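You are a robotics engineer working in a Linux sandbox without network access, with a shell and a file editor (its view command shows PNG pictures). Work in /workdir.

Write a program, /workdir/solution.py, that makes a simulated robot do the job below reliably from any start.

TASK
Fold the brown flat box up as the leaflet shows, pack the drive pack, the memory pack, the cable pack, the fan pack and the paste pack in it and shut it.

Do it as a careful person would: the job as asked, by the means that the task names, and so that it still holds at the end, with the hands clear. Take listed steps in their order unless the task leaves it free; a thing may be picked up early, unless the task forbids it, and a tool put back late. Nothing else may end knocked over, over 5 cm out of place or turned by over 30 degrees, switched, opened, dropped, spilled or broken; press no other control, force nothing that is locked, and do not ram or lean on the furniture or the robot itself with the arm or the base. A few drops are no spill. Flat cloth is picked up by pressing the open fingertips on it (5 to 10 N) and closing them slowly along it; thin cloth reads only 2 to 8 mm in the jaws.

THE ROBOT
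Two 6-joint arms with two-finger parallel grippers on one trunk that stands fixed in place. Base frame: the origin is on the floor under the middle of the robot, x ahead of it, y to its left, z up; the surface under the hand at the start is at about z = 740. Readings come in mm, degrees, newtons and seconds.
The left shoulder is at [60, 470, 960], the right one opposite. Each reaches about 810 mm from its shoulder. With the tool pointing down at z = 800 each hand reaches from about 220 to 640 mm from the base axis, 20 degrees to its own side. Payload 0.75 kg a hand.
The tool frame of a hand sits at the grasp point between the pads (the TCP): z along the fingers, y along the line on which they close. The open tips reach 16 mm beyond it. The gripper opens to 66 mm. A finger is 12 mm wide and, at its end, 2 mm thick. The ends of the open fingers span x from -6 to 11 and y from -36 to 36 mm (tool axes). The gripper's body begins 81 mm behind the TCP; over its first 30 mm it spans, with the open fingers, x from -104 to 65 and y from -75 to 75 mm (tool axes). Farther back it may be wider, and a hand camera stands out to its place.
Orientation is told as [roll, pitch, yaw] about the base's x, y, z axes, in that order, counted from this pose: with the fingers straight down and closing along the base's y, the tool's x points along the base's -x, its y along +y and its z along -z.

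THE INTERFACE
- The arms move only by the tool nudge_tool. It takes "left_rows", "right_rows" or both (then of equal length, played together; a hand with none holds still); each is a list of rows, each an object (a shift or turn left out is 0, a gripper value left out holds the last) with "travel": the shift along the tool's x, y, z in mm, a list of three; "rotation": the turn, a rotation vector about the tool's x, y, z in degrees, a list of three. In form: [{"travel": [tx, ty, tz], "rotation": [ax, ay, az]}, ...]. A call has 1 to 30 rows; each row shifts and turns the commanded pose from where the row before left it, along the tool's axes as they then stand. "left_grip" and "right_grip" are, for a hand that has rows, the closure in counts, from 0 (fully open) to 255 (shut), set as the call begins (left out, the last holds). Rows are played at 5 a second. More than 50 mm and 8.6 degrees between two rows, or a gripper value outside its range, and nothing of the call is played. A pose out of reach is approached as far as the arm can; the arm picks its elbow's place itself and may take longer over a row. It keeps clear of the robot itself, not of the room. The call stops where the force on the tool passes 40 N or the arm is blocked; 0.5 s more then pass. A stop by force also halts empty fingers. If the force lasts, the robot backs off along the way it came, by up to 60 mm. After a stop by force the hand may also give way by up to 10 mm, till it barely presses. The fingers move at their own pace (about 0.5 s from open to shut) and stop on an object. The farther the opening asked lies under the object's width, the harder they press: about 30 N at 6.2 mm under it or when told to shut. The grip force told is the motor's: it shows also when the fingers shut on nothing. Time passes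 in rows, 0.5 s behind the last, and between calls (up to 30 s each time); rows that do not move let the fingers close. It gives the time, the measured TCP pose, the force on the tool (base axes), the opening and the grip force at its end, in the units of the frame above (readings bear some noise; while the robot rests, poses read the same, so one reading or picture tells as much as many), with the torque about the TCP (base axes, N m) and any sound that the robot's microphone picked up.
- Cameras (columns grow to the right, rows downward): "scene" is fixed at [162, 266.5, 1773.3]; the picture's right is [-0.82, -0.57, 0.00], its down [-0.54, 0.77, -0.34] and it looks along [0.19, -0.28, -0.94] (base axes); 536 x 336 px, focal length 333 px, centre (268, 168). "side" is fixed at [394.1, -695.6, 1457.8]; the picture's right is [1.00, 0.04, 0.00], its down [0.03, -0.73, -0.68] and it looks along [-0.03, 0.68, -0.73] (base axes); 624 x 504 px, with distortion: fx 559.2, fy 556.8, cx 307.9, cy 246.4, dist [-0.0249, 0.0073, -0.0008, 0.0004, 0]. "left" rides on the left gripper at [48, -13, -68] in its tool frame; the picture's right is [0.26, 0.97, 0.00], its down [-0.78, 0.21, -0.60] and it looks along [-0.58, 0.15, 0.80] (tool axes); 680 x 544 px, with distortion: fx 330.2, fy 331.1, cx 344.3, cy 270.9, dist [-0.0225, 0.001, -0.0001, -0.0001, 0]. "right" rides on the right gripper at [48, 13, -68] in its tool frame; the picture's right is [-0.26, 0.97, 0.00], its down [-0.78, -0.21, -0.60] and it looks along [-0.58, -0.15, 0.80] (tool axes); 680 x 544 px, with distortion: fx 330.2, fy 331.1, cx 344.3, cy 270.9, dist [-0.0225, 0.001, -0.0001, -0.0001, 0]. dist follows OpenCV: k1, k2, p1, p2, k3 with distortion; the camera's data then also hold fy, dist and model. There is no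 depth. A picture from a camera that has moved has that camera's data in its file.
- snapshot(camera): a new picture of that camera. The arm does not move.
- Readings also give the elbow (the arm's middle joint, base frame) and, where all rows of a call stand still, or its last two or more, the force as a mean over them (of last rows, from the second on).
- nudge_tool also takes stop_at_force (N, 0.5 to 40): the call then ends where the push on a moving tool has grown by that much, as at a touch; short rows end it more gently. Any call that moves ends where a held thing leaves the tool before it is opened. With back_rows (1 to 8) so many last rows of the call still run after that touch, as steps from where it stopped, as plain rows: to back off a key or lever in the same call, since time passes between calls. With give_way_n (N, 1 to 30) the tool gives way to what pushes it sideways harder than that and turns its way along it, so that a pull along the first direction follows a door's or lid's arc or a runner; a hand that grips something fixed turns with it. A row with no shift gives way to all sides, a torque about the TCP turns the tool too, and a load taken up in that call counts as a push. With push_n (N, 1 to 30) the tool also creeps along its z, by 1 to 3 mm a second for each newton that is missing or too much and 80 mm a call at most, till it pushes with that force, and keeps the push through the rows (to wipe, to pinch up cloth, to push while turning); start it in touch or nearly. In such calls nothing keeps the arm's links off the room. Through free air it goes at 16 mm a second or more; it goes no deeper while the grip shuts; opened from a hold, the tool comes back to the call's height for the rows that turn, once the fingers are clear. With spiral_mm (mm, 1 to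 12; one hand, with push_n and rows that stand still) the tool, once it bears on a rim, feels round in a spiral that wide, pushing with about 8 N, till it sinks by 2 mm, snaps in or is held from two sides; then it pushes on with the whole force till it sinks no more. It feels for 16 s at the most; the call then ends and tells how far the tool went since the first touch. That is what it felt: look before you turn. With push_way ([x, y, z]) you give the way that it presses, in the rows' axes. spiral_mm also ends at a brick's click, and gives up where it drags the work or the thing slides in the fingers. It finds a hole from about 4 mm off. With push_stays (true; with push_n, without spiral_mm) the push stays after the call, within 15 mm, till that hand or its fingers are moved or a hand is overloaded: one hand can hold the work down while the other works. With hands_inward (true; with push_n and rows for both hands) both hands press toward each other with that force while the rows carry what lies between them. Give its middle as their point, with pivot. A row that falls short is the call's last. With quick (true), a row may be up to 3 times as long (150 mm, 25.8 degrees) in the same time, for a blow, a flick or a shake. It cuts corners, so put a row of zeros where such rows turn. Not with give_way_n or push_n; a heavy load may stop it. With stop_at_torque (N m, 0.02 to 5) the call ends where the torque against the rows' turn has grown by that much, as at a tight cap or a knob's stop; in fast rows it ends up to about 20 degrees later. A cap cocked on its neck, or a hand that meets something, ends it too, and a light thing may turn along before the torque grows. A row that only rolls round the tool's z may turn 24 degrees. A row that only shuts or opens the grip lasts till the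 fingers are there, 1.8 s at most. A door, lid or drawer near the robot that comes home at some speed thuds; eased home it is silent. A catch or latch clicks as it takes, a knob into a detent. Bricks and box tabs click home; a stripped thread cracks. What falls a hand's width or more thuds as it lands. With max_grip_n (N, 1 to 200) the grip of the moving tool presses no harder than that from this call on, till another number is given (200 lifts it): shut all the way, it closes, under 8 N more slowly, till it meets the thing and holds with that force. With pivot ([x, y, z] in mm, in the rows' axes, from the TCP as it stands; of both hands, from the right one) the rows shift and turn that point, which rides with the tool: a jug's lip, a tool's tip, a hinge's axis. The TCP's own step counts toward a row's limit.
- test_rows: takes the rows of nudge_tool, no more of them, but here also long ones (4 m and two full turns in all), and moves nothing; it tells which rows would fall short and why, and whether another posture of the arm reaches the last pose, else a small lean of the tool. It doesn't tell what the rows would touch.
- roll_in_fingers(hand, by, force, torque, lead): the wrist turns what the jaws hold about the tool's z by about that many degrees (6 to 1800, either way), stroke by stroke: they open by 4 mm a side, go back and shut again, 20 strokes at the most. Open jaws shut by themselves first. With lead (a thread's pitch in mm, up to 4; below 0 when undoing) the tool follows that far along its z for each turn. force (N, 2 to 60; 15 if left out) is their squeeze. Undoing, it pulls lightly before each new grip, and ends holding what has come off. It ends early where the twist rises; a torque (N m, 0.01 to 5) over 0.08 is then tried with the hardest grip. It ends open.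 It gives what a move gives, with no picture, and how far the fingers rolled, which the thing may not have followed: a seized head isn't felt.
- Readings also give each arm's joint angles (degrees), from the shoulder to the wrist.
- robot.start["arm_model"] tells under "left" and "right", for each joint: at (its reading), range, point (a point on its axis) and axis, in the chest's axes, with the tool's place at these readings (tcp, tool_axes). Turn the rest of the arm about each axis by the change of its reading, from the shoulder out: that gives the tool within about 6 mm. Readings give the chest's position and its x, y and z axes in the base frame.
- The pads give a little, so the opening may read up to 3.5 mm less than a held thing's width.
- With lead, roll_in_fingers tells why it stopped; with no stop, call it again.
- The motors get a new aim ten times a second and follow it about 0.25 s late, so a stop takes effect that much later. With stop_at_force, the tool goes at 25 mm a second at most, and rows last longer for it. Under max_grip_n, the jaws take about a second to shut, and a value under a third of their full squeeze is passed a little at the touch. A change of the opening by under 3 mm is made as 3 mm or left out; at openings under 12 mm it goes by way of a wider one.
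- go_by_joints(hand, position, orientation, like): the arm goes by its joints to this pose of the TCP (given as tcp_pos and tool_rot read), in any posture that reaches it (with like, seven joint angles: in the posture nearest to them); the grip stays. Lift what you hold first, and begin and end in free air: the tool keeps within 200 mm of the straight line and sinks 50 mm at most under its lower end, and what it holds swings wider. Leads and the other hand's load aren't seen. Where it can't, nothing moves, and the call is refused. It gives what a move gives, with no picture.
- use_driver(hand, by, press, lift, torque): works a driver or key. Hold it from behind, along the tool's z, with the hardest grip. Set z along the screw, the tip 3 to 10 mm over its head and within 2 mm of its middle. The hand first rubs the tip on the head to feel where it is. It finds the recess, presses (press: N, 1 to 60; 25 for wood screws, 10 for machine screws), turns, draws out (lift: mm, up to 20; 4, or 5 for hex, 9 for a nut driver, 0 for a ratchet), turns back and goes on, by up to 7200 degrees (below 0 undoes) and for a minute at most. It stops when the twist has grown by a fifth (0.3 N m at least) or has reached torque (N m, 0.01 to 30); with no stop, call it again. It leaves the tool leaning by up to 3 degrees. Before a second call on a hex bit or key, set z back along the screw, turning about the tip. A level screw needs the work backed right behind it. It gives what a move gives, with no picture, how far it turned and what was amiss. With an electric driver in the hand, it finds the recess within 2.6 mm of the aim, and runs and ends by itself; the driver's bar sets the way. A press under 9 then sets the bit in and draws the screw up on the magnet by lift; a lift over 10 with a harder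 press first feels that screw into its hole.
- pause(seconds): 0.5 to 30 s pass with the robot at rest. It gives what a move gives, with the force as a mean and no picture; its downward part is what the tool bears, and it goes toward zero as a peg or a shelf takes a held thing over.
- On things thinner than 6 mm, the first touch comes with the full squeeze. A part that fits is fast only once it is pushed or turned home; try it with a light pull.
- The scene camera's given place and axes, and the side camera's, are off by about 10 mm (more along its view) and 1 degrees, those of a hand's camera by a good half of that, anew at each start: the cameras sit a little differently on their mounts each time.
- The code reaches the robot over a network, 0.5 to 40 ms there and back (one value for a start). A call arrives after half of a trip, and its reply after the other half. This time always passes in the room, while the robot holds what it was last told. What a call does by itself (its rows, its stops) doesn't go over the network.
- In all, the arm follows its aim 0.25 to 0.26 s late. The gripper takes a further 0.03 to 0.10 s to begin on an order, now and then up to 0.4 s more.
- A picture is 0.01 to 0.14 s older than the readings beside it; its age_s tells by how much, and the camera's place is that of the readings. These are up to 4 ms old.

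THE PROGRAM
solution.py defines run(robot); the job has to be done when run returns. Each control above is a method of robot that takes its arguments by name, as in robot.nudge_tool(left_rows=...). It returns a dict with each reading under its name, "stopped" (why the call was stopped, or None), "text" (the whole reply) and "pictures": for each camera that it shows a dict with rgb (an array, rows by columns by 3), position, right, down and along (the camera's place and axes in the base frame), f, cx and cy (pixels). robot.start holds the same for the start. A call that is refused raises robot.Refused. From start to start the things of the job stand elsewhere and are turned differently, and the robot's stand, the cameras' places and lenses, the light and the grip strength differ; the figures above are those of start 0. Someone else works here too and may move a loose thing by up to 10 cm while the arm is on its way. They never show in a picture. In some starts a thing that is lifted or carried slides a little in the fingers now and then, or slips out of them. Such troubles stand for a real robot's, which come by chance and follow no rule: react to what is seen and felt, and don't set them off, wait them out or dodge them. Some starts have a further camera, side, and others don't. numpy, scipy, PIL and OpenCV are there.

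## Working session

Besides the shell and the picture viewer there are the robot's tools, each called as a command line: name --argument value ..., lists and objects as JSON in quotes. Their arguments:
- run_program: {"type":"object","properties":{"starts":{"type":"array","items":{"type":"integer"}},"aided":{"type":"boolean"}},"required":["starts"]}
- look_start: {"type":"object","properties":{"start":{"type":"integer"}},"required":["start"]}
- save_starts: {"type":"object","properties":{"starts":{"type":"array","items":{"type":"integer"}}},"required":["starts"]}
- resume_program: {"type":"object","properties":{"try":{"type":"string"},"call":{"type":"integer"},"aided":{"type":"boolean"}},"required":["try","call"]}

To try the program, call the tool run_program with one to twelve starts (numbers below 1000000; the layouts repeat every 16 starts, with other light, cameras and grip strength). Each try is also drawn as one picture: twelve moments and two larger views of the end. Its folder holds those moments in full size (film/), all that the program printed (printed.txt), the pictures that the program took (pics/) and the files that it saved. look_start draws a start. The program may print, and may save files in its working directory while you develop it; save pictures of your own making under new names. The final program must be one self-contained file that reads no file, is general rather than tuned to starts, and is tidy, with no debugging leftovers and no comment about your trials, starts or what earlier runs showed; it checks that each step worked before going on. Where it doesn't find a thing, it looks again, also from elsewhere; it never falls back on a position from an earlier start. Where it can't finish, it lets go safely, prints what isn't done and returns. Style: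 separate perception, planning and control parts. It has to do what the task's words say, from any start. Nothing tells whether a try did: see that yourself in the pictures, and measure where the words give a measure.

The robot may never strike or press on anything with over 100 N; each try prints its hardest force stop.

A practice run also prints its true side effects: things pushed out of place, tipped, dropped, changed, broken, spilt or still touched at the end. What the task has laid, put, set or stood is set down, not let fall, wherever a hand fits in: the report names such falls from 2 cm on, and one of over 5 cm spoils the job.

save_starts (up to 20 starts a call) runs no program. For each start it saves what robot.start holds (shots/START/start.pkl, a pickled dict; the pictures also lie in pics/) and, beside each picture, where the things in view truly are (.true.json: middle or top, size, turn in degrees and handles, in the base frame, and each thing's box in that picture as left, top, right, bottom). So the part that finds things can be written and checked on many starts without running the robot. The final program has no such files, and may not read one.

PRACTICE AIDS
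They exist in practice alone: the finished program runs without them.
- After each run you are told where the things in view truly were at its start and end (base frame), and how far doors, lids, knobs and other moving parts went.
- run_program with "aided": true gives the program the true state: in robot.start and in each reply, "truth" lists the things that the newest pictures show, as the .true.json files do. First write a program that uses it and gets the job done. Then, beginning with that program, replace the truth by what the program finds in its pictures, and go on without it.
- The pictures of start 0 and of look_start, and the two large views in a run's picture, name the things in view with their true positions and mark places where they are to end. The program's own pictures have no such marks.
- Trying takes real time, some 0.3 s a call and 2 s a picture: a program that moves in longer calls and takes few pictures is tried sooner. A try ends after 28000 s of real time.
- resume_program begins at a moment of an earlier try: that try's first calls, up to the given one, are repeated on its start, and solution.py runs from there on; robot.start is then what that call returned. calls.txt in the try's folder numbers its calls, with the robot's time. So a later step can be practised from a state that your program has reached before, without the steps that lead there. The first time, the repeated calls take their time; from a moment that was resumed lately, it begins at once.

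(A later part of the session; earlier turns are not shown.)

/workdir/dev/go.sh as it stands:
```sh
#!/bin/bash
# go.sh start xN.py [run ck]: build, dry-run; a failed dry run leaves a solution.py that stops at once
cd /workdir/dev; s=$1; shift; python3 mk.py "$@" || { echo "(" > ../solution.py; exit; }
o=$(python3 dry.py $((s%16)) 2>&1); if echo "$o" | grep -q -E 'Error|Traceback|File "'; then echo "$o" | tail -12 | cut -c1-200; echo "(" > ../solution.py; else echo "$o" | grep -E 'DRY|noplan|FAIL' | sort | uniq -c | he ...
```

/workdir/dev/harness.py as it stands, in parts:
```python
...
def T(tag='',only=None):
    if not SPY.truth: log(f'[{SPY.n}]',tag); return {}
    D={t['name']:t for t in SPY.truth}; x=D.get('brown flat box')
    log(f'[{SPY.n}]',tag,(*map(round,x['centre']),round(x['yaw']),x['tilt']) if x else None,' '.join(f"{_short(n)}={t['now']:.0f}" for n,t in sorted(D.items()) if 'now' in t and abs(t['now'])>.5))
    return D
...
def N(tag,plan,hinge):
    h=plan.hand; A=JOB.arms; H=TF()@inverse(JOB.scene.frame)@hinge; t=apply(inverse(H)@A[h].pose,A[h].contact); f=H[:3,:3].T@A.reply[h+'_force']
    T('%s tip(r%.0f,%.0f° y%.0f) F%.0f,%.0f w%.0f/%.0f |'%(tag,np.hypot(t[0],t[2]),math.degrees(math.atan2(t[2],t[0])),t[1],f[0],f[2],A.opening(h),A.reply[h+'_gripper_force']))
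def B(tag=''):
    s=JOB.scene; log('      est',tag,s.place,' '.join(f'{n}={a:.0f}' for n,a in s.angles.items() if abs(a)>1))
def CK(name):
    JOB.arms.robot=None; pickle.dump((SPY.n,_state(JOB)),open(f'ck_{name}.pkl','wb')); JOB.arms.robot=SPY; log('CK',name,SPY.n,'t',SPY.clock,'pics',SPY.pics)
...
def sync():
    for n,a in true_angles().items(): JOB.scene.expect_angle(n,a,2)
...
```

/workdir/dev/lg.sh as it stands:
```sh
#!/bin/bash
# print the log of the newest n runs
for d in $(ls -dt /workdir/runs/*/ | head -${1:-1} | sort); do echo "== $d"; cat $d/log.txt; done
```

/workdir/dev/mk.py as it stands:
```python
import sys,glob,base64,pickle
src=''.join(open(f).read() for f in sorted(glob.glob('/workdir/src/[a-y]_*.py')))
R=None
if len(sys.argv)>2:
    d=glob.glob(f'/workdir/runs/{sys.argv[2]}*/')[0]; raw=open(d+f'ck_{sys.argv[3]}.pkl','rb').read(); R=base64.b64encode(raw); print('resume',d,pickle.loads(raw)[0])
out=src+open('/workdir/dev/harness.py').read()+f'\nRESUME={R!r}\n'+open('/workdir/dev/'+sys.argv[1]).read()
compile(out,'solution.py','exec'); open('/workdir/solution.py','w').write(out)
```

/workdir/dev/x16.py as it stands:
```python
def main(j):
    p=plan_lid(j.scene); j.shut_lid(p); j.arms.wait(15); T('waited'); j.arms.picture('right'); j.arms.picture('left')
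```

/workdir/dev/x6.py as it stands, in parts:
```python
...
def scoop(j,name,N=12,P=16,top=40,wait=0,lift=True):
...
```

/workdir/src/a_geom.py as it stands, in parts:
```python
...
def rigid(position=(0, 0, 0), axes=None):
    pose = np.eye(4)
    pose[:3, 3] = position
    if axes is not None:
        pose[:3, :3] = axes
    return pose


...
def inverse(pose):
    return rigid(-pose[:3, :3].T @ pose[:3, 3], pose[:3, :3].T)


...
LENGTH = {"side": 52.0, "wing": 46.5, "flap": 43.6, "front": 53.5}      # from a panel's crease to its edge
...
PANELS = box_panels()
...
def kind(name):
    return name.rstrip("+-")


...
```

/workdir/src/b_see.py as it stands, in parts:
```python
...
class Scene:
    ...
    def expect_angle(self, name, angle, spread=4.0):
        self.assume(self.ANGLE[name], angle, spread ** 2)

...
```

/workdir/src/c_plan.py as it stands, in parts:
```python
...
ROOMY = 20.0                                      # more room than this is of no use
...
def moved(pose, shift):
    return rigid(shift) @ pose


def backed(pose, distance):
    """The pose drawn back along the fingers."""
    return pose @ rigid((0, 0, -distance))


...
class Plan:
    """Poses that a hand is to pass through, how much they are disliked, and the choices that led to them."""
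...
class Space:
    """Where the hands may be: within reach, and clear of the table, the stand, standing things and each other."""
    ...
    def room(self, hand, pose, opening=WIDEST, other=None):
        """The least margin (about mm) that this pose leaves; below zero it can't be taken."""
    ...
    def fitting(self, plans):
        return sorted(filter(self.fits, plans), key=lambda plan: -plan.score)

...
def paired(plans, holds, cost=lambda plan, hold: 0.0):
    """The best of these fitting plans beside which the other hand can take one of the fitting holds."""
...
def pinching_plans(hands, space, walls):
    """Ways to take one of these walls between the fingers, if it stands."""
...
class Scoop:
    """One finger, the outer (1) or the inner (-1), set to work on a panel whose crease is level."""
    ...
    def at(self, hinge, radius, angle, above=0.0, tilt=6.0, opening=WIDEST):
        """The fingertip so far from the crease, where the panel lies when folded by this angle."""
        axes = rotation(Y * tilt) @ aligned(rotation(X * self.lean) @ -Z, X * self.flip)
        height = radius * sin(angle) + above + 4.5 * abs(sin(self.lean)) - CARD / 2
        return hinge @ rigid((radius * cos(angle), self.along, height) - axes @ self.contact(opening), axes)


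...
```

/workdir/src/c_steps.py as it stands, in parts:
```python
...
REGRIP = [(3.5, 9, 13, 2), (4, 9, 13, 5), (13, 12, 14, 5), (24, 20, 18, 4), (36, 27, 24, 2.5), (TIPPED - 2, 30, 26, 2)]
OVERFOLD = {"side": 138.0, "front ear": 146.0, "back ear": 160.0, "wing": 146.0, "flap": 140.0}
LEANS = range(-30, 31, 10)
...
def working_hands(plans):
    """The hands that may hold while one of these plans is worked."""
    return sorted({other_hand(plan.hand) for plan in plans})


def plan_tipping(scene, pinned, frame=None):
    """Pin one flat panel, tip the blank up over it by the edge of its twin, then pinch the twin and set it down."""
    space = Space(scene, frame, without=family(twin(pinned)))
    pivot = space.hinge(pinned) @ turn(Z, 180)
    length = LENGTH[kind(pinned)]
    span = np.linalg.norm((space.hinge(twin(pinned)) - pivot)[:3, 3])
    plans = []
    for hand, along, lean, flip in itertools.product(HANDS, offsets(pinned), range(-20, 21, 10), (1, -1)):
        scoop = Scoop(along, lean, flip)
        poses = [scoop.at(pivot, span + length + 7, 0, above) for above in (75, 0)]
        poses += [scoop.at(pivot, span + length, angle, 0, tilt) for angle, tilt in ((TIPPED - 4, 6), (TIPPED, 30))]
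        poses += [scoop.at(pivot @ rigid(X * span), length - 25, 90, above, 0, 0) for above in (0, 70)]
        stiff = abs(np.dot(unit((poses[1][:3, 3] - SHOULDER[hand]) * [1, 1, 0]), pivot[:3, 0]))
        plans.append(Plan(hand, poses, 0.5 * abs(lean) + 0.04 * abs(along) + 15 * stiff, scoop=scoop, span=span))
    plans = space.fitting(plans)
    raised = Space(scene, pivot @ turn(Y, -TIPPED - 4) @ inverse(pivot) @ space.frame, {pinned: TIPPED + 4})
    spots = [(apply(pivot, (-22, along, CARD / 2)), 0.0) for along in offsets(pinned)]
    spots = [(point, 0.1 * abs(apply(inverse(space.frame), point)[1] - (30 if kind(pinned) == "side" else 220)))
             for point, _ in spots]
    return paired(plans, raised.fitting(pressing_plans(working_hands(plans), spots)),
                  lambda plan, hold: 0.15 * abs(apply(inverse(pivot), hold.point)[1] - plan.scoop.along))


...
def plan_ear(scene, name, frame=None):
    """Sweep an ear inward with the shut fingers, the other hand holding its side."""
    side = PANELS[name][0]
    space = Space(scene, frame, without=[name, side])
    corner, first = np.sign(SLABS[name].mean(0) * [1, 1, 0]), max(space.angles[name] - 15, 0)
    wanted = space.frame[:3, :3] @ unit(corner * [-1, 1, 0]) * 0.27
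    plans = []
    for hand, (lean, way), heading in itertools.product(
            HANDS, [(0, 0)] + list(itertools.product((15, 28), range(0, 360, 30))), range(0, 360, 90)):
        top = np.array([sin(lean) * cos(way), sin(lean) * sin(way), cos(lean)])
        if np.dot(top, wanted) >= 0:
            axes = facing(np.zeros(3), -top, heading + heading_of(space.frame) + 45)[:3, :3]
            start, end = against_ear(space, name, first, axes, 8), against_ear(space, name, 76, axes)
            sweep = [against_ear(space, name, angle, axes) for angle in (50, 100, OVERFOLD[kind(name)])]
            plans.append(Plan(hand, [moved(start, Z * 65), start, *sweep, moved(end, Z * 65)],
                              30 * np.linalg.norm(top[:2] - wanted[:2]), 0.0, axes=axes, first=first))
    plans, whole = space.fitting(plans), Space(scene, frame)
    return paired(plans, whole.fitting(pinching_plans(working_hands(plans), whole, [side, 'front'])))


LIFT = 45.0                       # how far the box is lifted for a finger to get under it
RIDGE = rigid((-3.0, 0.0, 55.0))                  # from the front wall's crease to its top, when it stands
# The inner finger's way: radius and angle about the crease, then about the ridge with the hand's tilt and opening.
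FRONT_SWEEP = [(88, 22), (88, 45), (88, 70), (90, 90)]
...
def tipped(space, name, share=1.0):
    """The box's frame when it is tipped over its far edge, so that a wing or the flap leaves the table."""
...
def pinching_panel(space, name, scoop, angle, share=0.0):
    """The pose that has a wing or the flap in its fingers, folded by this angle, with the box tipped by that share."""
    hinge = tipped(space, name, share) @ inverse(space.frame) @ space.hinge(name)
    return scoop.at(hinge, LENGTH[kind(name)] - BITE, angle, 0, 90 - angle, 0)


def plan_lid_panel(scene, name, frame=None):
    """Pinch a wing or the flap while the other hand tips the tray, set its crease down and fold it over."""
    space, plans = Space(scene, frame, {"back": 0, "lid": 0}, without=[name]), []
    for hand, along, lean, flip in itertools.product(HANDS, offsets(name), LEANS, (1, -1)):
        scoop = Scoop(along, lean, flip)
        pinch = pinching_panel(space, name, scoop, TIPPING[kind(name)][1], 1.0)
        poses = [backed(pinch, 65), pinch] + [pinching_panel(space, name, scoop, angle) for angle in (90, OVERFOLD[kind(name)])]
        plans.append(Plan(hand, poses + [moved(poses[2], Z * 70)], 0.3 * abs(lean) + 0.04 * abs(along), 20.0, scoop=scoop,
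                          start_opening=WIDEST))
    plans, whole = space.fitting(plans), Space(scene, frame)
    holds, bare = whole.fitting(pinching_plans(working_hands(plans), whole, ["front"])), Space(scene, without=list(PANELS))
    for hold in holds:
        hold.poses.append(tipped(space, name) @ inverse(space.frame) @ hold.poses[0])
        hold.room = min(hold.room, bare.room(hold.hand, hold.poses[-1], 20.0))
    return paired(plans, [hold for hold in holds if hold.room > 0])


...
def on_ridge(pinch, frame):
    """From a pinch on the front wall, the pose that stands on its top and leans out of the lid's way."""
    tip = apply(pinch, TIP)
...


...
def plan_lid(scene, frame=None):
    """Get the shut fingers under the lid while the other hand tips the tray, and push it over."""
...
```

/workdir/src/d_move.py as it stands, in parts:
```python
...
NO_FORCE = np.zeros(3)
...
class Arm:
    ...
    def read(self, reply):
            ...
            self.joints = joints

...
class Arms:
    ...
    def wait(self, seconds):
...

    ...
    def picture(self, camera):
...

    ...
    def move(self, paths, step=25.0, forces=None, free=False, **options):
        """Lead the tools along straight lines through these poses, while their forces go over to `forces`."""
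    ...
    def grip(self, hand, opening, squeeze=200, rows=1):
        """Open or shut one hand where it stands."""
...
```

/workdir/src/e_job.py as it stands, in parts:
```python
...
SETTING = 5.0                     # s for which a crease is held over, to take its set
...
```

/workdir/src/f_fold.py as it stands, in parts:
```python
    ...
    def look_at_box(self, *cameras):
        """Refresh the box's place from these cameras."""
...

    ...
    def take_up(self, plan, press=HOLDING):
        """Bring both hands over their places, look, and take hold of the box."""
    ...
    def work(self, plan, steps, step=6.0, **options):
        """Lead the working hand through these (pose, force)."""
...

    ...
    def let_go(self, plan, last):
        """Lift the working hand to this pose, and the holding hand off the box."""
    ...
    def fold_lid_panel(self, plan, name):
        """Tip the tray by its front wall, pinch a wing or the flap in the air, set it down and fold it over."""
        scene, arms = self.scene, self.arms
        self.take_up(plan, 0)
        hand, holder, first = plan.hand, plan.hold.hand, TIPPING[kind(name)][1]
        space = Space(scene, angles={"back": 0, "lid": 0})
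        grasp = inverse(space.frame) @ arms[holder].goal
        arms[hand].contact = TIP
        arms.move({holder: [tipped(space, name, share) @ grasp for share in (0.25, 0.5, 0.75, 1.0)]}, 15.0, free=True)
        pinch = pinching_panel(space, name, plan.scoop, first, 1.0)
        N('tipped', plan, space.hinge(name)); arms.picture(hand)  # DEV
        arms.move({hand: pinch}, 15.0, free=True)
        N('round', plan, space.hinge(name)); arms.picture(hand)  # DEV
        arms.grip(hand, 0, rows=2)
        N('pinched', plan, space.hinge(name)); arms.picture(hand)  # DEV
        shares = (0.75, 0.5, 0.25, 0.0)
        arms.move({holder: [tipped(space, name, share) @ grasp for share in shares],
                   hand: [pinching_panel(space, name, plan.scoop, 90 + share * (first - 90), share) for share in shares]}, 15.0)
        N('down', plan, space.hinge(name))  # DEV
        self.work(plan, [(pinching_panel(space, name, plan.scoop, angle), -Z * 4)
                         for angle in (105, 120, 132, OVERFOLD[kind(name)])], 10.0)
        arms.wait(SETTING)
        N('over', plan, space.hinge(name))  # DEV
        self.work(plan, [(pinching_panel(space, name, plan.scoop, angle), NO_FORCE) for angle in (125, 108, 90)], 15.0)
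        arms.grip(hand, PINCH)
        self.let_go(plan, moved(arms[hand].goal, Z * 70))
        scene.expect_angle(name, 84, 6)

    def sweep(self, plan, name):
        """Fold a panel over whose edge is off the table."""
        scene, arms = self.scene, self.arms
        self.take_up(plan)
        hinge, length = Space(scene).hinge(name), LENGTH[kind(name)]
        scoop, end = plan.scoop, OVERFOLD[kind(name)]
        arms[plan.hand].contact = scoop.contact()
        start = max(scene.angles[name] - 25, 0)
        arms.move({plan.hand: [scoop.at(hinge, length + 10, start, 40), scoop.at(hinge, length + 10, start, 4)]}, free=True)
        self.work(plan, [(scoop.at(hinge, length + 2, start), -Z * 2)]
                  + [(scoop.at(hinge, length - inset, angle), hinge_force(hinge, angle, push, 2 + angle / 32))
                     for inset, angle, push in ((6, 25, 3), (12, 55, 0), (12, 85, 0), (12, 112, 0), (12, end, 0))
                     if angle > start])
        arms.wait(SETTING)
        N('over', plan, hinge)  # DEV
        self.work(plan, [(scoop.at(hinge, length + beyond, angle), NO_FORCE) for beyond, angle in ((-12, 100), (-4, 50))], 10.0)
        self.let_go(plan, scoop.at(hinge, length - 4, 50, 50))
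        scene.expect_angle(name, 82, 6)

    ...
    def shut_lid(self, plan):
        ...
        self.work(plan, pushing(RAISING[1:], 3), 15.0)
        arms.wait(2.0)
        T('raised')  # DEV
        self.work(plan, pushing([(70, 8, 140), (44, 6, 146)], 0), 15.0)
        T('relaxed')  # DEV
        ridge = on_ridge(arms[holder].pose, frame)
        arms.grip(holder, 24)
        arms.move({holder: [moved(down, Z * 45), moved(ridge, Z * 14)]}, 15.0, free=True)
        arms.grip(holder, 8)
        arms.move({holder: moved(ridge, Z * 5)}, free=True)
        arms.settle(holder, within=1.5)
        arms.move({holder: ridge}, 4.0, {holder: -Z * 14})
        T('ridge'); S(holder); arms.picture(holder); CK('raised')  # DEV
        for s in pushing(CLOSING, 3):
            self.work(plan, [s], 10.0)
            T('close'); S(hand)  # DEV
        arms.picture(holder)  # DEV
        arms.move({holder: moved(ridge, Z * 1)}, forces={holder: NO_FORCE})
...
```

resume_program --try "043_start1" --call 367 --aided true

```text
start 1: the program ran to its end; ended at 521 s after 14 calls; force stops 0; side effects: flat box lid is still touched; picture: runs/044_start1/film.png
truly, at the start (base frame, mm): brown flat box middle [411.0, -69.0, 741.0], turned -12.0 degrees; drive pack middle [428.0, 339.0, 748.0], turned -74.0 degrees; brown flat box inside top [412.0, -67.0, 743.0], turned -12.0 degrees; memory pack middle [293.0, 329.0, 748.0], turned -3.0 degrees; cable pack middle [481.0, -332.0, 749.0], turned -141.0 degrees; fan pack middle [430.0, -488.0, 749.0], turned 110.0 degrees; paste pack middle [575.0, 380.0, 749.0], turned -101.0 degrees; brown flat box front wall middle [388.0, -180.0, 741.0], turned to -0.0 degrees (shut 90.0, open 0.0); brown flat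 box wall top middle [381.0, -209.0, 741.0], turned to -0.0 degrees (shut 90.0, open 0.0); brown flat box inner wall middle [375.0, -238.0, 741.0], turned to -0.0 degrees (shut 90.0, open 0.0); brown flat box left front ear middle [263.0, -153.0, 741.0], turned to -0.0 degrees (shut 90.0, open 0.0); brown flat box left lid wing middle [343.0, 175.0, 741.0], turned to 0.0 degrees (shut 90.0, open 0.0); brown flat box right front ear middle [513.0, -206.0, 741.0], turned to -0.0 degrees (shut 90.0, open 0.0); brown flat box left side middle [286.0, -42.0, 741.0], turned to 0.0 degrees (shut 90.0, open 0.0); brown flat box left back ear middle [309.0, 68.0, 741.0], turned to 0.0 degrees (shut 90.0, open 0.0); brown flat box right side middle [537.0, -96.0, 741.0], turned to 0.0 degrees (shut 90.0, open 0.0)
truly, at the end (base frame, mm): brown flat box middle [409.0, -56.0, 742.0], turned 7.0 degrees; drive pack middle [440.0, 403.0, 748.0], turned -81.0 degrees; brown flat box inside top [408.0, -55.0, 743.0], turned 7.0 degrees; memory pack middle [283.0, 329.0, 748.0], turned -15.0 degrees; cable pack middle [481.0, -332.0, 749.0], turned -141.0 degrees; fan pack middle [430.0, -488.0, 749.0], turned 110.0 degrees; paste pack middle [575.0, 380.0, 749.0], turned -101.0 degrees; brown flat box lid flap middle [383.0, 150.0, 916.0], turned to 102.4 degrees (shut 90.0, open 0.0); brown flat box wall top middle [419.0, -139.0, 795.0], turned to 78.9 degrees (shut 90.0, open 0.0); brown flat box inner wall middle [419.0, -135.0, 770.0], turned to 100.2 degrees (shut 90.0, open 0.0); brown flat box front wall middle [419.0, -142.0, 768.0], turned to 89.6 degrees (shut 90.0, open 0.0); brown flat box lid middle [387.0, 117.0, 843.0], turned to 1.5 degrees (shut 90.0, open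 0.0); brown flat box left front ear middle [347.0, -148.0, 769.0], turned to 89.6 degrees (shut 90.0, open 0.0); brown flat box left lid wing middle [289.0, 91.0, 859.0], turned to 80.9 degrees (shut 90.0, open 0.0); brown flat box right lid wing middle [487.0, 116.0, 859.0], turned to 82.0 degrees (shut 90.0, open 0.0); brown flat box left side middle [307.0, -69.0, 768.0], turned to 88.8 degrees (shut 90.0, open 0.0)
truly, parts that move: brown flat box front wall turns from 90 (shut) to 0 (open) degrees: -0 at the start, -0 to 90 on the way, 89.6 at the end; brown flat box wall top turns from 90 (shut) to 0 (open) degrees: -0 at the start, -0 to 79.3 on the way, 78.9 at the end; brown flat box inner wall turns from 90 (shut) to 0 (open) degrees: -0 at the start, -0 to 102.1 on the way, 100.2 at the end; brown flat box left front ear turns from 90 (shut) to 0 (open) degrees: -0 at the start, -0 to 89.6 on the way, 89.6 at the end; brown flat box left lid wing turns from 90 (shut) to 0 (open) degrees: 0 at the start, 0 to 80.9 on the way, 80.9 at the end; brown flat box right front ear turns from 90 (shut) to 0 (open) degrees: -0 at the start, -0 to -0 on the way, -0 at the end; brown flat box left side turns from 90 (shut) to 0 (open) degrees: 0 at the start, 0 to 88.8 on the way, 88.8 at the end; brown flat box left back ear turns from 90 (shut) to 0 (open) degrees: 0 at the start, 0 to 163.6 on the way, 96.6 at the end
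```

```bash
cd /workdir && dev/lg.sh | cut -c1-250
```

```text
== /workdir/runs/044_start1/
left room 20.0 pen 0.0 hold front 18.9 0.0
pinch 8.2 32.8
      est held [406.3 -50.8   7.9] front=90 ridge=78 inner=101 lid=1 flap=102 side+=90 front ear+=88 back ear+=96 wing+=83 side-=88 front ear-=86 back ear-=96 wing-=79
[373] held (406, -55, 741, 7, 0) fwall=90 innerwall=102 -fear=90 -side=89 lid=-2 flap=102 +wing=82 +side=89 walltop=78
[374] tipped (409, -56, 759, 8, 11) fwall=90 innerwall=102 -fear=90 -side=89 lid=-2 flap=102 +wing=82 +side=89 walltop=78
[375] under (409, -57, 759, 8, 11) fwall=90 innerwall=102 -fear=90 -wing=81 -side=89 lid=-2 flap=102 +wing=82 walltop=78
[376] down (409, -57, 742, 7, 0) fwall=90 innerwall=102 -fear=90 -wing=81 -side=89 lid=10 flap=102 +wing=82 walltop=79
[378] raised (409, -56, 742, 7, 0) fwall=90 innerwall=101 -fear=90 -wing=81 -side=89 lid=10 flap=102 +wing=82 walltop=79
[379] relaxed (409, -56, 742, 7, 0) fwall=90 innerwall=101 -fear=90 -wing=81 -side=89 lid=2 flap=102 +wing=82 walltop=79
  !! 381 ['right hand out of reach, approached as far as the arm can: row 7 (row 7: joint 6 at its end (1 is at the shoulder); short by 4.0 mm and 6.0 degrees)']
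Traceback (most recent call last):
  File "solution.py", line 1676, in run
    try: main(j)
         ~~~~^^^
  File "solution.py", line 1700, in main
    p=plan_lid(j.scene); j.shut_lid(p); j.arms.wait(15); T('waited'); j.arms.picture('right'); j.arms.picture('left')
                         ~~~~~~~~~~^^^
  File "solution.py", line 1601, in shut_lid
    arms.move({holder: [moved(down, Z * 45), moved(ridge, Z * 14)]}, 15.0, free=True)
    ~~~~~~~~~^^^^^^^^^^^^^^^^^^^^^^^^^^^^^^^^^^^^^^^^^^^^^^^^^^^^^^^^^^^^^^^^^^^^^^^^
  File "solution.py", line 1241, in move
    self.play(aims, **options)
    ~~~~~~~~~^^^^^^^^^^^^^^^^^
  File "solution.py", line 1214, in play
    raise Failed(f"the arms were stopped ({stopped or 'out of reach'})")
<run_path>.Failed: the arms were stopped (out of reach)
```

```bash
cd /workdir && python3 - <<'EOF'
p='/workdir/src/c_steps.py'; s=open(p).read()
s=s.replace('''    plans, whole = space.fitting(plans), Space(scene, frame)
    holds, bare = whole.fitting(pinching_plans(working_hands(plans), whole, ["front"])), Space(scene, without=list(PANELS))
    for hold in holds:
        hold.poses.append(tipped(space, name) @ inverse(space.frame) @ hold.poses[0])
        hold.room = min(hold.room, bare.room(hold.hand, hold.poses[-1], 20.0))
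    return paired(plans, [hold for hold in holds if hold.room > 0])
''','''    plans, tipping = space.fitting(plans), tipped(space, name) @ inverse(space.frame)
    return paired(plans, front_holds(scene, frame, plans, lambda pinch: [tipping @ pinch]))
''')
s=s.replace('''def plan_lid_panel(''','''def front_holds(scene, frame, plans, later=lambda pinch: []):
    """The pinches on the front wall that go with these plans, and from which the hand can also take some later poses."""
    whole, bare = Space(scene, frame), Space(scene, without=list(PANELS))
    holds = whole.fitting(pinching_plans(working_hands(plans), whole, ["front"]))
    for hold in holds:
        poses = later(hold.poses[0])
        hold.room = min(hold.room, ROOMY, *(bare.room(hold.hand, pose, 20.0) for pose in poses))
        hold.poses += poses
    return [hold for hold in holds if hold.room > 0]


def plan_lid_panel(''')
s=s.replace('''    plans, whole = space.fitting(plans), Space(scene, frame)
    holds = whole.fitting(pinching_plans(working_hands(plans), whole, ["front"]))
    for hold in holds:
        hold.poses.append(on_ridge(hold.poses[0], frame))
    for plan in plans:
        plan.poses = plan.poses[:4]
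    return paired(plans, holds)''','''    plans = space.fitting(plans)
    for plan in plans:
        plan.poses = plan.poses[:4]
    return paired(plans, front_holds(scene, frame, plans, lambda pinch: [on_ridge(pinch, frame), backed(on_ridge(pinch, frame), 50)]))''')
open(p,'w').write(s)
EOF
dev/go.sh 1 x16.py 043 ears
```

```text
resume /workdir/runs/043_start1/ 367
built
```

resume_program --try "043_start1" --call 367 --aided true

```text
start 1: the program ran to its end; ended at 536 s after 29 calls; force stops 1, the hardest at 40 N; side effects: flat box front is still touched; flat box inner is still touched; flat box lid is still touched; flat box flap is still touched; picture: runs/045_start1/film.png
truly, at the start (base frame, mm): brown flat box middle [411.0, -69.0, 741.0], turned -12.0 degrees; drive pack middle [428.0, 339.0, 748.0], turned -74.0 degrees; brown flat box inside top [412.0, -67.0, 743.0], turned -12.0 degrees; memory pack middle [293.0, 329.0, 748.0], turned -3.0 degrees; cable pack middle [481.0, -332.0, 749.0], turned -141.0 degrees; fan pack middle [430.0, -488.0, 749.0], turned 110.0 degrees; paste pack middle [575.0, 380.0, 749.0], turned -101.0 degrees; brown flat box front wall middle [388.0, -180.0, 741.0], turned to -0.0 degrees (shut 90.0, open 0.0); brown flat box wall top middle [381.0, -209.0, 741.0], turned to -0.0 degrees (shut 90.0, open 0.0); brown flat box inner wall middle [375.0, -238.0, 741.0], turned to -0.0 degrees (shut 90.0, open 0.0); brown flat box left front ear middle [263.0, -153.0, 741.0], turned to -0.0 degrees (shut 90.0, open 0.0); brown flat box left lid wing middle [343.0, 175.0, 741.0], turned to 0.0 degrees (shut 90.0, open 0.0); brown flat box right front ear middle [513.0, -206.0, 741.0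], turned to -0.0 degrees (shut 90.0, open 0.0); brown flat box left side middle [286.0, -42.0, 741.0], turned to 0.0 degrees (shut 90.0, open 0.0); brown flat box left back ear middle [309.0, 68.0, 741.0], turned to 0.0 degrees (shut 90.0, open 0.0); brown flat box right side middle [537.0, -96.0, 741.0], turned to 0.0 degrees (shut 90.0, open 0.0)
truly, at the end (base frame, mm): brown flat box middle [417.0, -73.0, 758.0], turned 3.0 degrees; drive pack middle [440.0, 403.0, 748.0], turned -81.0 degrees; brown flat box inside top [417.0, -72.0, 760.0], turned 3.0 degrees; memory pack middle [283.0, 329.0, 748.0], turned -15.0 degrees; cable pack middle [481.0, -332.0, 749.0], turned -141.0 degrees; fan pack middle [430.0, -488.0, 749.0], turned 110.0 degrees; paste pack middle [575.0, 380.0, 749.0], turned -101.0 degrees; brown flat box wall top middle [423.0, -165.0, 794.0], turned to 83.2 degrees (shut 90.0, open 0.0); brown flat box inner wall middle [422.0, -157.0, 770.0], turned to 95.9 degrees (shut 90.0, open 0.0); brown flat box front wall middle [423.0, -163.0, 768.0], turned to 89.5 degrees (shut 90.0, open 0.0); brown flat box lid flap middle [421.0, -135.0, 907.0], turned to 110.3 degrees (shut 90.0, open 0.0); brown flat box lid middle [417.0, -64.0, 878.0], turned to 39.5 degrees (shut 90.0, open 0.0); brown flat box left front ear middle [350.0, -164.0, 769.0], turned to 89.9 degrees (shut 90.0, open 0.0); brown flat box left lid wing middle [316.0, -85.0, 864.0], turned to 78.2 degrees (shut 90.0, open 0.0); brown flat box right lid wing middle [517.0, -73.0, 864.0], turned to 82.4 degrees (shut 90.0, open 0.0); brown flat box right side middle [519.0, -72.0, 785.0], turned to 88.9 degrees (shut 90.0, open 0.0)
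truly, parts that move: brown flat box front wall turns from 90 (shut) to 0 (open) degrees: -0 at the start, -0 to 90.5 on the way, 89.5 at the end; brown flat box wall top turns from 90 (shut) to 0 (open) degrees: -0 at the start, -0 to 83.4 on the way, 83.2 at the end; brown flat box inner wall turns from 90 (shut) to 0 (open) degrees: -0 at the start, -0 to 102 on the way, 95.9 at the end; brown flat box left front ear turns from 90 (shut) to 0 (open) degrees: -0 at the start, -0 to 90.7 on the way, 89.9 at the end; brown flat box left lid wing turns from 90 (shut) to 0 (open) degrees: 0 at the start, 0 to 80.9 on the way, 78.2 at the end; brown flat box right front ear turns from 90 (shut) to 0 (open) degrees: -0 at the start, -0 to -0 on the way, -0 at the end; brown flat box left side turns from 90 (shut) to 0 (open) degrees: 0 at the start, 0 to 88.7 on the way, 88.7 at the end; brown flat box left back ear turns from 90 (shut) to 0 (open) degrees: 0 at the start, 0 to 96.6 on the way, 96.6 at the end
```

```bash
cd /workdir && dev/lg.sh | cut -c1-250
```

```text
== /workdir/runs/045_start1/
left room 20.0 pen 0.0 hold front 18.9 0.0
pinch 8.2 32.9
      est held [406.1 -49.8   7.9] front=88 ridge=78 inner=101 flap=102 side+=90 front ear+=88 back ear+=96 wing+=83 side-=88 front ear-=87 back ear-=96 wing-=78
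[373] held (406, -54, 742, 7, 0) fwall=90 innerwall=102 -fear=90 -side=89 lid=-2 flap=102 +wing=82 +side=89 walltop=78
[374] tipped (408, -55, 758, 7, 10) fwall=90 innerwall=102 -fear=90 -side=89 lid=-2 flap=102 +wing=82 +side=89 walltop=78
[375] under (409, -56, 758, 7, 10) fwall=90 innerwall=102 -fear=90 -wing=81 lid=-2 flap=102 +wing=82 +side=89 walltop=78
[376] down (407, -54, 742, 7, 0) fwall=90 innerwall=101 -fear=90 -wing=81 lid=10 flap=102 +wing=82 +side=89 walltop=79
[378] raised (407, -55, 742, 7, 0) fwall=90 innerwall=101 -fear=90 -wing=81 lid=10 flap=102 +wing=82 +side=89 walltop=80
[379] relaxed (407, -55, 742, 7, 0) fwall=90 innerwall=101 -fear=90 -wing=81 lid=2 flap=102 +wing=82 +side=89 walltop=80
[385] ridge (407, -56, 742, 7, 0) fwall=90 innerwall=100 -fear=90 -wing=81 lid=1 flap=102 +wing=82 +side=89 walltop=79
      r tip [ -1.9 -87.   52.4] err [-0.9 -2.  -5.6] rot [-0.6  0.5  0.1] F [ 3  1 11] w 9.6 18.4
CK raised 386 t 523.0 pics 4
[387] close (407, -56, 742, 7, 0) fwall=90 innerwall=100 -fear=90 -wing=81 lid=3 flap=102 +wing=82 +side=89 walltop=79
      l tip [ -1.4 167.5 184. ] err [-1.4 -3.7  2. ] rot [ 0.  -0.8 -0.2] F [-5  5  0] w 0.0 25.5
[388] close (407, -56, 742, 7, 0) fwall=90 innerwall=100 -fear=90 -wing=81 lid=5 flap=102 +wing=82 +side=89 walltop=79
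      l tip [ -3.9 104.2 199.1] err [-3.9 -3.6  1.5] rot [ 0.1 -0.7 -0.3] F [-5  8  0] w 0.0 25.3
[389] close (407, -56, 742, 7, 1) fwall=90 innerwall=99 -fear=90 -wing=81 lid=13 flap=102 +wing=82 +side=89 walltop=80
      l tip [ -2.1  54.5 193.4] err [-2.1 -1.5 -0.3] rot [ 0.  -0.4  0.1] F [-6  8  0] w 0.0 26.1
[390] close (407, -56, 743, 7, 1) fwall=90 innerwall=99 -fear=90 -wing=81 lid=29 flap=102 +wing=82 +side=89 walltop=80
      l tip [ -1.   18.4 174.4] err [-1.  -0.4 -3.2] rot [ 0.4 -0.5  0.2] F [-3 10  2] w 0.0 25.7
[391] close (408, -57, 750, 7, 6) fwall=90 innerwall=98 -fear=91 -wing=80 lid=40 flap=102 +wing=82 +side=89 walltop=82
      l tip [ -1.  -17.8 164. ] err [-1.  -4.6 13.6] rot [-1.2 -0.8 -0.1] F [-8 15 13] w 0.0 26.0
  !! 392 ['stopped in row 4 (right hand): the held thing left the tool; the commanded pose is now the measured one']
[393] close (411, -60, 767, 6, 17) fwall=90 innerwall=96 -fear=90 -wing=79 lid=40 flap=132 +wing=83 +side=89 walltop=83
      l tip [  0.7 -51.4 175.2] err [  0.7 -17.   57.7] rot [-5.5 -2.1  0.1] F [-8 16 23] w 0.0 25.9
  !! 396 ['stopped in row 3 (right hand): the force on the tool passed its limit at 40 N (the readings are from after the stop); the commanded pose is now the measured one']
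Traceback (most recent call last):
  File "solution.py", line 1680, in run
    try: main(j)
         ~~~~^^^
  File "solution.py", line 1704, in main
    p=plan_lid(j.scene); j.shut_lid(p); j.arms.wait(15); T('waited'); j.arms.picture('right'); j.arms.picture('left')
                         ~~~~~~~~~~^^^
  File "solution.py", line 1616, in shut_lid
    arms.move({holder: backed(moved(ridge, Z * 8), 50)})
    ~~~~~~~~~^^^^^^^^^^^^^^^^^^^^^^^^^^^^^^^^^^^^^^^^^^^
  File "solution.py", line 1245, in move
    self.play(aims, **options)
    ~~~~~~~~~^^^^^^^^^^^^^^^^^
  File "solution.py", line 1218, in play
    raise Failed(f"the arms were stopped ({stopped or 'out of reach'})")
<run_path>.Failed: the arms were stopped (stopped in row 3 (right hand): the force on the tool passed its limit at 40 N (the readings are from after the stop); the commanded pose is now the measured one)
```

```bash
cd /workdir
python3 - <<'EOF'
p='/workdir/src/c_steps.py'; s=open(p).read()
s=s.replace('"wing": 146.0, "flap": 140.0}','"wing": 138.0, "flap": 138.0}\nFLATTEN = {"wing": 153.0, "flap": 172.0}')
s=s.replace('''def front_holds(''','''def on_edge(space, name, scoop, angle, above=0.0):
    """The pose in which the shut fingers, leaning over the lid, lie on the edge of a wing or the flap."""
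    underside = Scoop(scoop.along, scoop.lean, scoop.flip, -1)
    return underside.at(space.hinge(name), LENGTH[kind(name)], angle, above, -42, 14) @ rigid(Z * 12)


def front_holds(''')
s=s.replace('''        plans.append(Plan(hand, poses + [moved(poses[2], Z * 70)], 0.3''','''        poses += [on_edge(space, name, scoop, angle, above) for angle, above in ((80, 30), (FLATTEN[kind(name)], 0))]
        plans.append(Plan(hand, poses, 0.3''')
open(p,'w').write(s)
p='/workdir/src/f_fold.py'; s=open(p).read()
a=s.index("        self.work(plan, [(pinching_panel(space, name, plan.scoop, angle), NO_FORCE) for angle in (125, 108, 90)]"); b=s.index("    def sweep(")
s=s[:a]+'''        self.work(plan, [(pinching_panel(space, name, plan.scoop, angle), NO_FORCE) for angle in (120, 100)], 15.0)
        arms.grip(hand, 30)
        arms.move({hand: backed(arms[hand].goal, 50)})
        self.flatten(plan, name, space)

    def flatten(self, plan, name, space):
        """Press a standing wing or the flap over by its edge; the steep push keeps the box from sliding."""
        arms, hand, hinge = self.arms, plan.hand, space.hinge(name)
        arms.move({hand: [on_edge(space, name, plan.scoop, 80, above) for above in (30, 5)]}, free=True, openings={hand: 0})
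        self.work(plan, [(on_edge(space, name, plan.scoop, 82), -Z * 14)] * 2, 5.0)
        N('on edge', plan, hinge)  # DEV
        for a in [(angle, hinge[:3, :3] @ (-inward, 0, -down)) for angle, inward, down in
                         ((95, 6, 17), (112, 5, 13), (130, 3, 10), (FLATTEN[kind(name)], 1, 9))]:
            self.work(plan, [(on_edge(space, name, plan.scoop, a[0]), a[1])], 5.0)
            N('flat', plan, hinge)  # DEV
        arms.wait(SETTING)
        self.work(plan, [(on_edge(space, name, plan.scoop, angle, above), NO_FORCE) for angle, above in ((135, 4), (105, 10))], 12.0)
        self.let_go(plan, on_edge(space, name, plan.scoop, 90, 50))
        self.scene.expect_angle(name, 95, 6)

'''+s[b:]
s=s.replace("arms.grip(holder, 8)\n","arms.grip(holder, 0)\n")
open(p,'w').write(s)
EOF
cat > dev/x17.py <<'EOF'
def main(j):
    for n in ('wing+','wing-'):
        p=plan_lid_panel(j.scene,n); sp=Space(j.scene,angles={'back':0,'lid':0}); p.poses[0]=on_edge(sp,n,p.scoop,80,40); j.take_up(p,0)
        j.flatten(p,n,Space(j.scene,angles={'back':0,'lid':0})); j.look_at_box(p.hand,'scene'); B(); T(n); sync()
    CK('wings')
    p=plan_lid(j.scene); j.shut_lid(p); j.arms.wait(15); T('waited'); j.arms.picture('right'); j.arms.picture('left')
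EOF
dev/go.sh 1 x17.py 043 ears
```

```text
resume /workdir/runs/043_start1/ 367
built
```

resume_program --try "043_start1" --call 367 --aided true

```text
start 1: the program ran to its end; ended at 621 s after 83 calls; force stops 0; side effects: flat box lid is still touched; picture: runs/046_start1/film.png
truly, at the start (base frame, mm): brown flat box middle [411.0, -69.0, 741.0], turned -12.0 degrees; drive pack middle [428.0, 339.0, 748.0], turned -74.0 degrees; brown flat box inside top [412.0, -67.0, 743.0], turned -12.0 degrees; memory pack middle [293.0, 329.0, 748.0], turned -3.0 degrees; cable pack middle [481.0, -332.0, 749.0], turned -141.0 degrees; fan pack middle [430.0, -488.0, 749.0], turned 110.0 degrees; paste pack middle [575.0, 380.0, 749.0], turned -101.0 degrees; brown flat box front wall middle [388.0, -180.0, 741.0], turned to -0.0 degrees (shut 90.0, open 0.0); brown flat box wall top middle [381.0, -209.0, 741.0], turned to -0.0 degrees (shut 90.0, open 0.0); brown flat box inner wall middle [375.0, -238.0, 741.0], turned to -0.0 degrees (shut 90.0, open 0.0); brown flat box left front ear middle [263.0, -153.0, 741.0], turned to -0.0 degrees (shut 90.0, open 0.0); brown flat box left lid wing middle [343.0, 175.0, 741.0], turned to 0.0 degrees (shut 90.0, open 0.0); brown flat box right front ear middle [513.0, -206.0, 741.0], turned to -0.0 degrees (shut 90.0, open 0.0); brown flat box left side middle [286.0, -42.0, 741.0], turned to 0.0 degrees (shut 90.0, open 0.0); brown flat box left back ear middle [309.0, 68.0, 741.0], turned to 0.0 degrees (shut 90.0, open 0.0); brown flat box right side middle [537.0, -96.0, 741.0], turned to 0.0 degrees (shut 90.0, open 0.0)
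truly, at the end (base frame, mm): brown flat box middle [407.0, -56.0, 742.0], turned 8.0 degrees; drive pack middle [440.0, 403.0, 748.0], turned -81.0 degrees; memory pack middle [283.0, 329.0, 748.0], turned -15.0 degrees; cable pack middle [481.0, -332.0, 749.0], turned -141.0 degrees; fan pack middle [430.0, -488.0, 749.0], turned 110.0 degrees; paste pack middle [575.0, 380.0, 749.0], turned -101.0 degrees; brown flat box lid flap middle [415.0, -117.0, 842.0], turned to 102.2 degrees (shut 90.0, open 0.0); brown flat box lid middle [404.0, -39.0, 829.0], turned to 69.8 degrees (shut 90.0, open 0.0); brown flat box wall top middle [418.0, -139.0, 795.0], turned to 79.2 degrees (shut 90.0, open 0.0); brown flat box front wall middle [418.0, -142.0, 768.0], turned to 89.6 degrees (shut 90.0, open 0.0); brown flat box inner wall middle [417.0, -135.0, 770.0], turned to 99.9 degrees (shut 90.0, open 0.0); brown flat box left lid wing middle [313.0, -63.0, 812.0], turned to 98.7 degrees (shut 90.0, open 0.0); brown flat box right lid wing middle [499.0, -38.0, 812.0], turned to 98.9 degrees (shut 90.0, open 0.0); brown flat box left side middle [306.0, -69.0, 768.0], turned to 89.8 degrees (shut 90.0, open 0.0); brown flat box right side middle [507.0, -43.0, 768.0], turned to 89.8 degrees (shut 90.0, open 0.0); brown flat box back wall middle [395.0, 32.0, 768.0], turned to 85.1 degrees (shut 90.0, open 0.0)
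truly, parts that move: brown flat box front wall turns from 90 (shut) to 0 (open) degrees: -0 at the start, -0 to 90.3 on the way, 89.6 at the end; brown flat box wall top turns from 90 (shut) to 0 (open) degrees: -0 at the start, -0 to 79.7 on the way, 79.2 at the end; brown flat box inner wall turns from 90 (shut) to 0 (open) degrees: -0 at the start, -0 to 102 on the way, 99.9 at the end; brown flat box left front ear turns from 90 (shut) to 0 (open) degrees: -0 at the start, -0 to 90 on the way, 89.6 at the end; brown flat box left lid wing turns from 90 (shut) to 0 (open) degrees: 0 at the start, 0 to 167.8 on the way, 98.7 at the end; brown flat box right front ear turns from 90 (shut) to 0 (open) degrees: -0 at the start, -0 to 89.6 on the way, 89.6 at the end; brown flat box left side turns from 90 (shut) to 0 (open) degrees: 0 at the start, 0 to 89.8 on the way, 89.8 at the end; brown flat box left back ear turns from 90 (shut) to 0 (open) degrees: 0 at the start, 0 to 96.6 on the way, 96.3 at the end
```

```bash
cd /workdir && dev/lg.sh | cut -c1-200
```

```text
== /workdir/runs/046_start1/
left room 15.9 pen 0.0 hold front 18.9 0.0
pinch 8.2 32.9
      est held [405.7 -47.6   7.7] front=87 ridge=78 inner=101 flap=102 side+=89 front ear+=88 back ear+=97 wing+=84 side-=89 front ear-=87 back ear-=97 wing-=81
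[373] held (406, -53, 742, 7, 0) fwall=90 innerwall=102 -side=89 lid=-2 flap=102 +fear=90 +wing=82 +side=89 walltop=78
[375] on edge tip(r43,64° y7) F1,18 w0/26 | (405, -53, 742, 7, 0) fwall=90 innerwall=102 -side=89 flap=102 +fear=90 +wing=81 +side=89 walltop=78
[376] flat tip(r39,88° y7) F1,14 w0/25 | (405, -53, 742, 7, 0) fwall=90 innerwall=102 -side=89 flap=102 +fear=90 +wing=104 +side=89 walltop=78
[377] flat tip(r36,116° y7) F3,2 w0/26 | (406, -54, 742, 7, 0) fwall=90 innerwall=102 -side=89 flap=102 +fear=90 +wing=126 +side=89 walltop=78
[378] flat tip(r31,140° y6) F3,5 w0/26 | (406, -54, 742, 8, 0) fwall=90 innerwall=102 -side=89 flap=102 +fear=90 +wing=148 +side=89 walltop=78
[379] flat tip(r31,163° y6) F1,5 w0/26 | (405, -53, 742, 8, 0) fwall=90 innerwall=102 flap=102 +fear=90 +wing=167 +side=89 walltop=78
      est  [404.4 -49.2   8. ] front=89 ridge=78 inner=101 lid=1 flap=103 side+=90 front ear+=88 back ear+=97 wing+=97 side-=89 front ear-=87 back ear-=97 wing-=81
[387] wing+ (403, -53, 741, 7, 0) fwall=90 innerwall=101 -side=89 lid=-1 flap=102 +bear=96 +wing=99 +side=89 walltop=78
left room 7.7 pen 1.1 hold front 18.3 3.1
pinch 8.2 32.9
      est held [403.5 -47.2   7.9] front=90 ridge=78 inner=101 lid=-1 flap=102 side+=89 front ear+=88 back ear+=96 wing+=99 side-=88 front ear-=87 back ear-=97 wing-=80
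[394] held (403, -52, 742, 7, 0) fwall=90 innerwall=102 -bear=96 -fear=90 -wing=81 -side=89 lid=-1 flap=102 walltop=78
[396] on edge tip(r45,60° y26) F6,20 w0/25 | (403, -52, 742, 7, 0) fwall=90 innerwall=102 -bear=96 -fear=90 -wing=80 -side=89 flap=102 walltop=78
[397] flat tip(r36,96° y25) F1,14 w0/26 | (403, -52, 742, 7, 0) fwall=90 innerwall=102 -bear=96 -fear=90 -wing=114 -side=89 flap=102 walltop=78
[398] flat tip(r32,114° y22) F6,6 w0/26 | (403, -52, 742, 7, 0) fwall=90 innerwall=102 -fear=90 -wing=130 -side=89 flap=102 walltop=78
[399] flat tip(r30,130° y21) F8,5 w0/25 | (403, -52, 742, 7, 0) fwall=90 innerwall=102 -fear=90 -wing=142 -side=89 flap=102 walltop=78
[400] flat tip(r28,162° y21) F6,7 w0/26 | (403, -52, 742, 7, 0) fwall=90 innerwall=102 -fear=90 -wing=166 -side=89 flap=102 walltop=78
      est  [403.7 -49.5   8.1] front=89 ridge=78 inner=101 lid=2 flap=103 side+=90 front ear+=87 back ear+=96 wing+=102 side-=88 front ear-=87 back ear-=97 wing-=94
[408] wing- (403, -53, 741, 8, 0) bwall=1 fwall=90 innerwall=101 -bear=96 -wing=99 -side=89 lid=-1 flap=102 walltop=78
CK wings 408 t 548.6 pics 10
left room 20.0 pen 0.0 hold front 18.9 0.0
pinch 8.2 32.9
      est held [402.9 -45.8   7.9] front=89 ridge=78 inner=101 lid=1 flap=102 side+=90 front ear+=87 back ear+=96 wing+=99 side-=89 front ear-=87 back ear-=96 wing-=97
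[414] held (403, -50, 742, 8, 0) fwall=90 innerwall=102 -fear=90 -side=89 lid=-1 flap=102 +wing=99 +side=89 walltop=78
[415] tipped (405, -54, 757, 7, 11) fwall=90 innerwall=102 -fear=90 -wing=99 -side=89 lid=-1 flap=102 +side=89 walltop=78
[416] under (405, -54, 757, 7, 11) fwall=90 innerwall=102 -fear=90 -wing=99 lid=-1 flap=102 +wing=99 +side=89 walltop=78
[417] down (406, -52, 745, 7, 1) fwall=90 innerwall=101 -fear=90 -wing=99 lid=9 flap=102 +wing=99 +side=89 walltop=79
[419] raised (406, -52, 745, 7, 1) fwall=90 innerwall=101 -fear=90 -wing=99 lid=10 flap=102 +wing=99 +side=89 walltop=80
[420] relaxed (405, -52, 744, 7, 0) fwall=90 innerwall=101 -fear=90 -wing=99 lid=2 flap=102 +wing=99 +side=89 walltop=80
[427] ridge (405, -52, 741, 7, 0) fwall=90 innerwall=100 -fear=90 -wing=99 lid=2 flap=102 +wing=99 +side=89 walltop=79
      r tip [ -1.5 -88.   55.4] err [-2.8 -1.5 -2.6] rot [-0.   0.3  0.1] F [ 1 -1 20] w 0.0 23.6
CK raised 428 t 579.8 pics 14
[429] close (405, -52, 742, 7, 0) fwall=90 innerwall=100 -fear=90 -wing=99 lid=3 flap=102 +wing=99 +side=89 walltop=79
      l tip [ -3.4 167.2 184.7] err [-3.4 -4.   2.8] rot [-0.3 -0.7 -0.8] F [-3  3  2] w 0.0 25.7
[430] close (405, -52, 742, 7, 0) fwall=90 innerwall=100 -fear=90 -wing=99 lid=5 flap=102 +wing=99 +side=89 walltop=79
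      l tip [ -3.7 105.6 197.6] err [-3.7 -2.1  0. ] rot [ 0.2 -0.3 -0.6] F [-4  7  1] w 0.0 25.9
[431] close (405, -52, 742, 7, 0) fwall=90 innerwall=100 -fear=90 -wing=99 lid=13 flap=102 +wing=99 +side=89 walltop=79
      l tip [ -3.9  54.3 191.6] err [-3.9 -1.7 -2.2] rot [ 0.1  0.  -0.3] F [-5  8  0] w 0.0 25.6
[432] close (405, -52, 742, 7, 0) fwall=90 innerwall=100 -fear=90 -wing=99 lid=28 flap=102 +wing=99 +side=89 walltop=79
      l tip [ -0.7  19.8 174.6] err [-0.7  1.  -3. ] rot [ 0.4 -0.1 -0.3] F [-4  9  1] w 0.0 25.5
[433] close (405, -52, 741, 7, 0) fwall=90 innerwall=100 -fear=90 -wing=99 lid=46 flap=102 +wing=99 +side=89 walltop=79
      l tip [ -1.7 -12.2 146.1] err [-1.7  1.  -4.3] rot [ 0.3  0.1 -0.2] F [-4  9  2] w 0.0 25.4
[434] close (405, -52, 741, 7, 0) fwall=90 innerwall=100 -fear=90 -wing=99 -side=89 lid=65 flap=102 +wing=99 walltop=79
      l tip [ -2.5 -33.8 111.6] err [-2.5  0.5 -5.9] rot [ 0.5  0.  -0.3] F [-4  8  4] w 0.0 25.9
[437] left (405, -52, 741, 7, 0) fwall=90 innerwall=100 -fear=90 -wing=99 -side=89 lid=65 flap=102 +wing=99 walltop=79
[438] shut (406, -53, 741, 7, 0) fwall=90 innerwall=100 -fear=90 -wing=99 -side=89 lid=76 flap=102 +wing=99 walltop=79
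      l tip [ -2.9 -41.9  89.8] err [-2.9  1.2 -6.6] rot [ 0.4  0.1 -0.5] F [-5  9  4] w 0.0 25.8
[439] shut (406, -54, 741, 7, 0) fwall=90 innerwall=100 -fear=90 -wing=99 -side=89 lid=86 flap=102 +wing=99 walltop=79
      l tip [ -2.3 -46.4  67.8] err [-2.3  1.5 -8.4] rot [ 0.8  0.2 -0.6] F [-6  8  4] w 0.0 25.9
[440] shut (407, -54, 741, 7, 0) fwall=90 innerwall=100 -fear=90 -wing=99 -side=90 lid=91 flap=102 +wing=99 walltop=79
      l tip [ -0.6 -48.7  55.7] err [-0.6  0.8 -4.4] rot [ 0.5  0.4 -0.2] F [-5  7  6] w 0.0 25.6
[441] press (407, -54, 741, 7, 0) fwall=90 innerwall=100 -fear=90 -wing=99 -side=90 lid=92 flap=102 +wing=99 walltop=79
      l tip [ -0.7 -49.3  53.4] err [-0.7  0.2 -6.7] rot [ 0.4  0.3 -0.2] F [-3  5 10] w 0.0 25.9
[442] press (407, -54, 741, 7, 0) fwall=90 innerwall=100 -fear=90 -wing=99 -side=90 lid=92 flap=102 +wing=99 walltop=79
      l tip [ -2.3 -49.9  53.2] err [-2.3 -0.4 -6.9] rot [ 0.5  0.3 -0.2] F [-2  3 15] w 0.0 26.0
[443] press (407, -54, 741, 7, 0) fwall=90 innerwall=100 -fear=90 -wing=99 -side=90 lid=92 flap=102 +wing=99 walltop=79
      l tip [ -3.4 -50.2  52.5] err [-3.4 -0.7 -7.5] rot [ 0.5  0.4 -0.3] F [-3  3 22] w 0.0 25.8
CK pressed 444 t 601.3 pics 15
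[446] eased (407, -54, 741, 7, 0) fwall=90 innerwall=100 -fear=90 -wing=99 -side=90 lid=92 flap=102 +wing=99 walltop=79
[447] off (407, -56, 742, 8, 0) fwall=90 innerwall=100 -fear=90 -wing=99 -side=90 lid=70 flap=102 +wing=99 walltop=79
[448] waited (407, -56, 742, 8, 0) fwall=90 innerwall=100 -fear=90 -wing=99 -side=90 lid=70 flap=102 +wing=99 walltop=79
```

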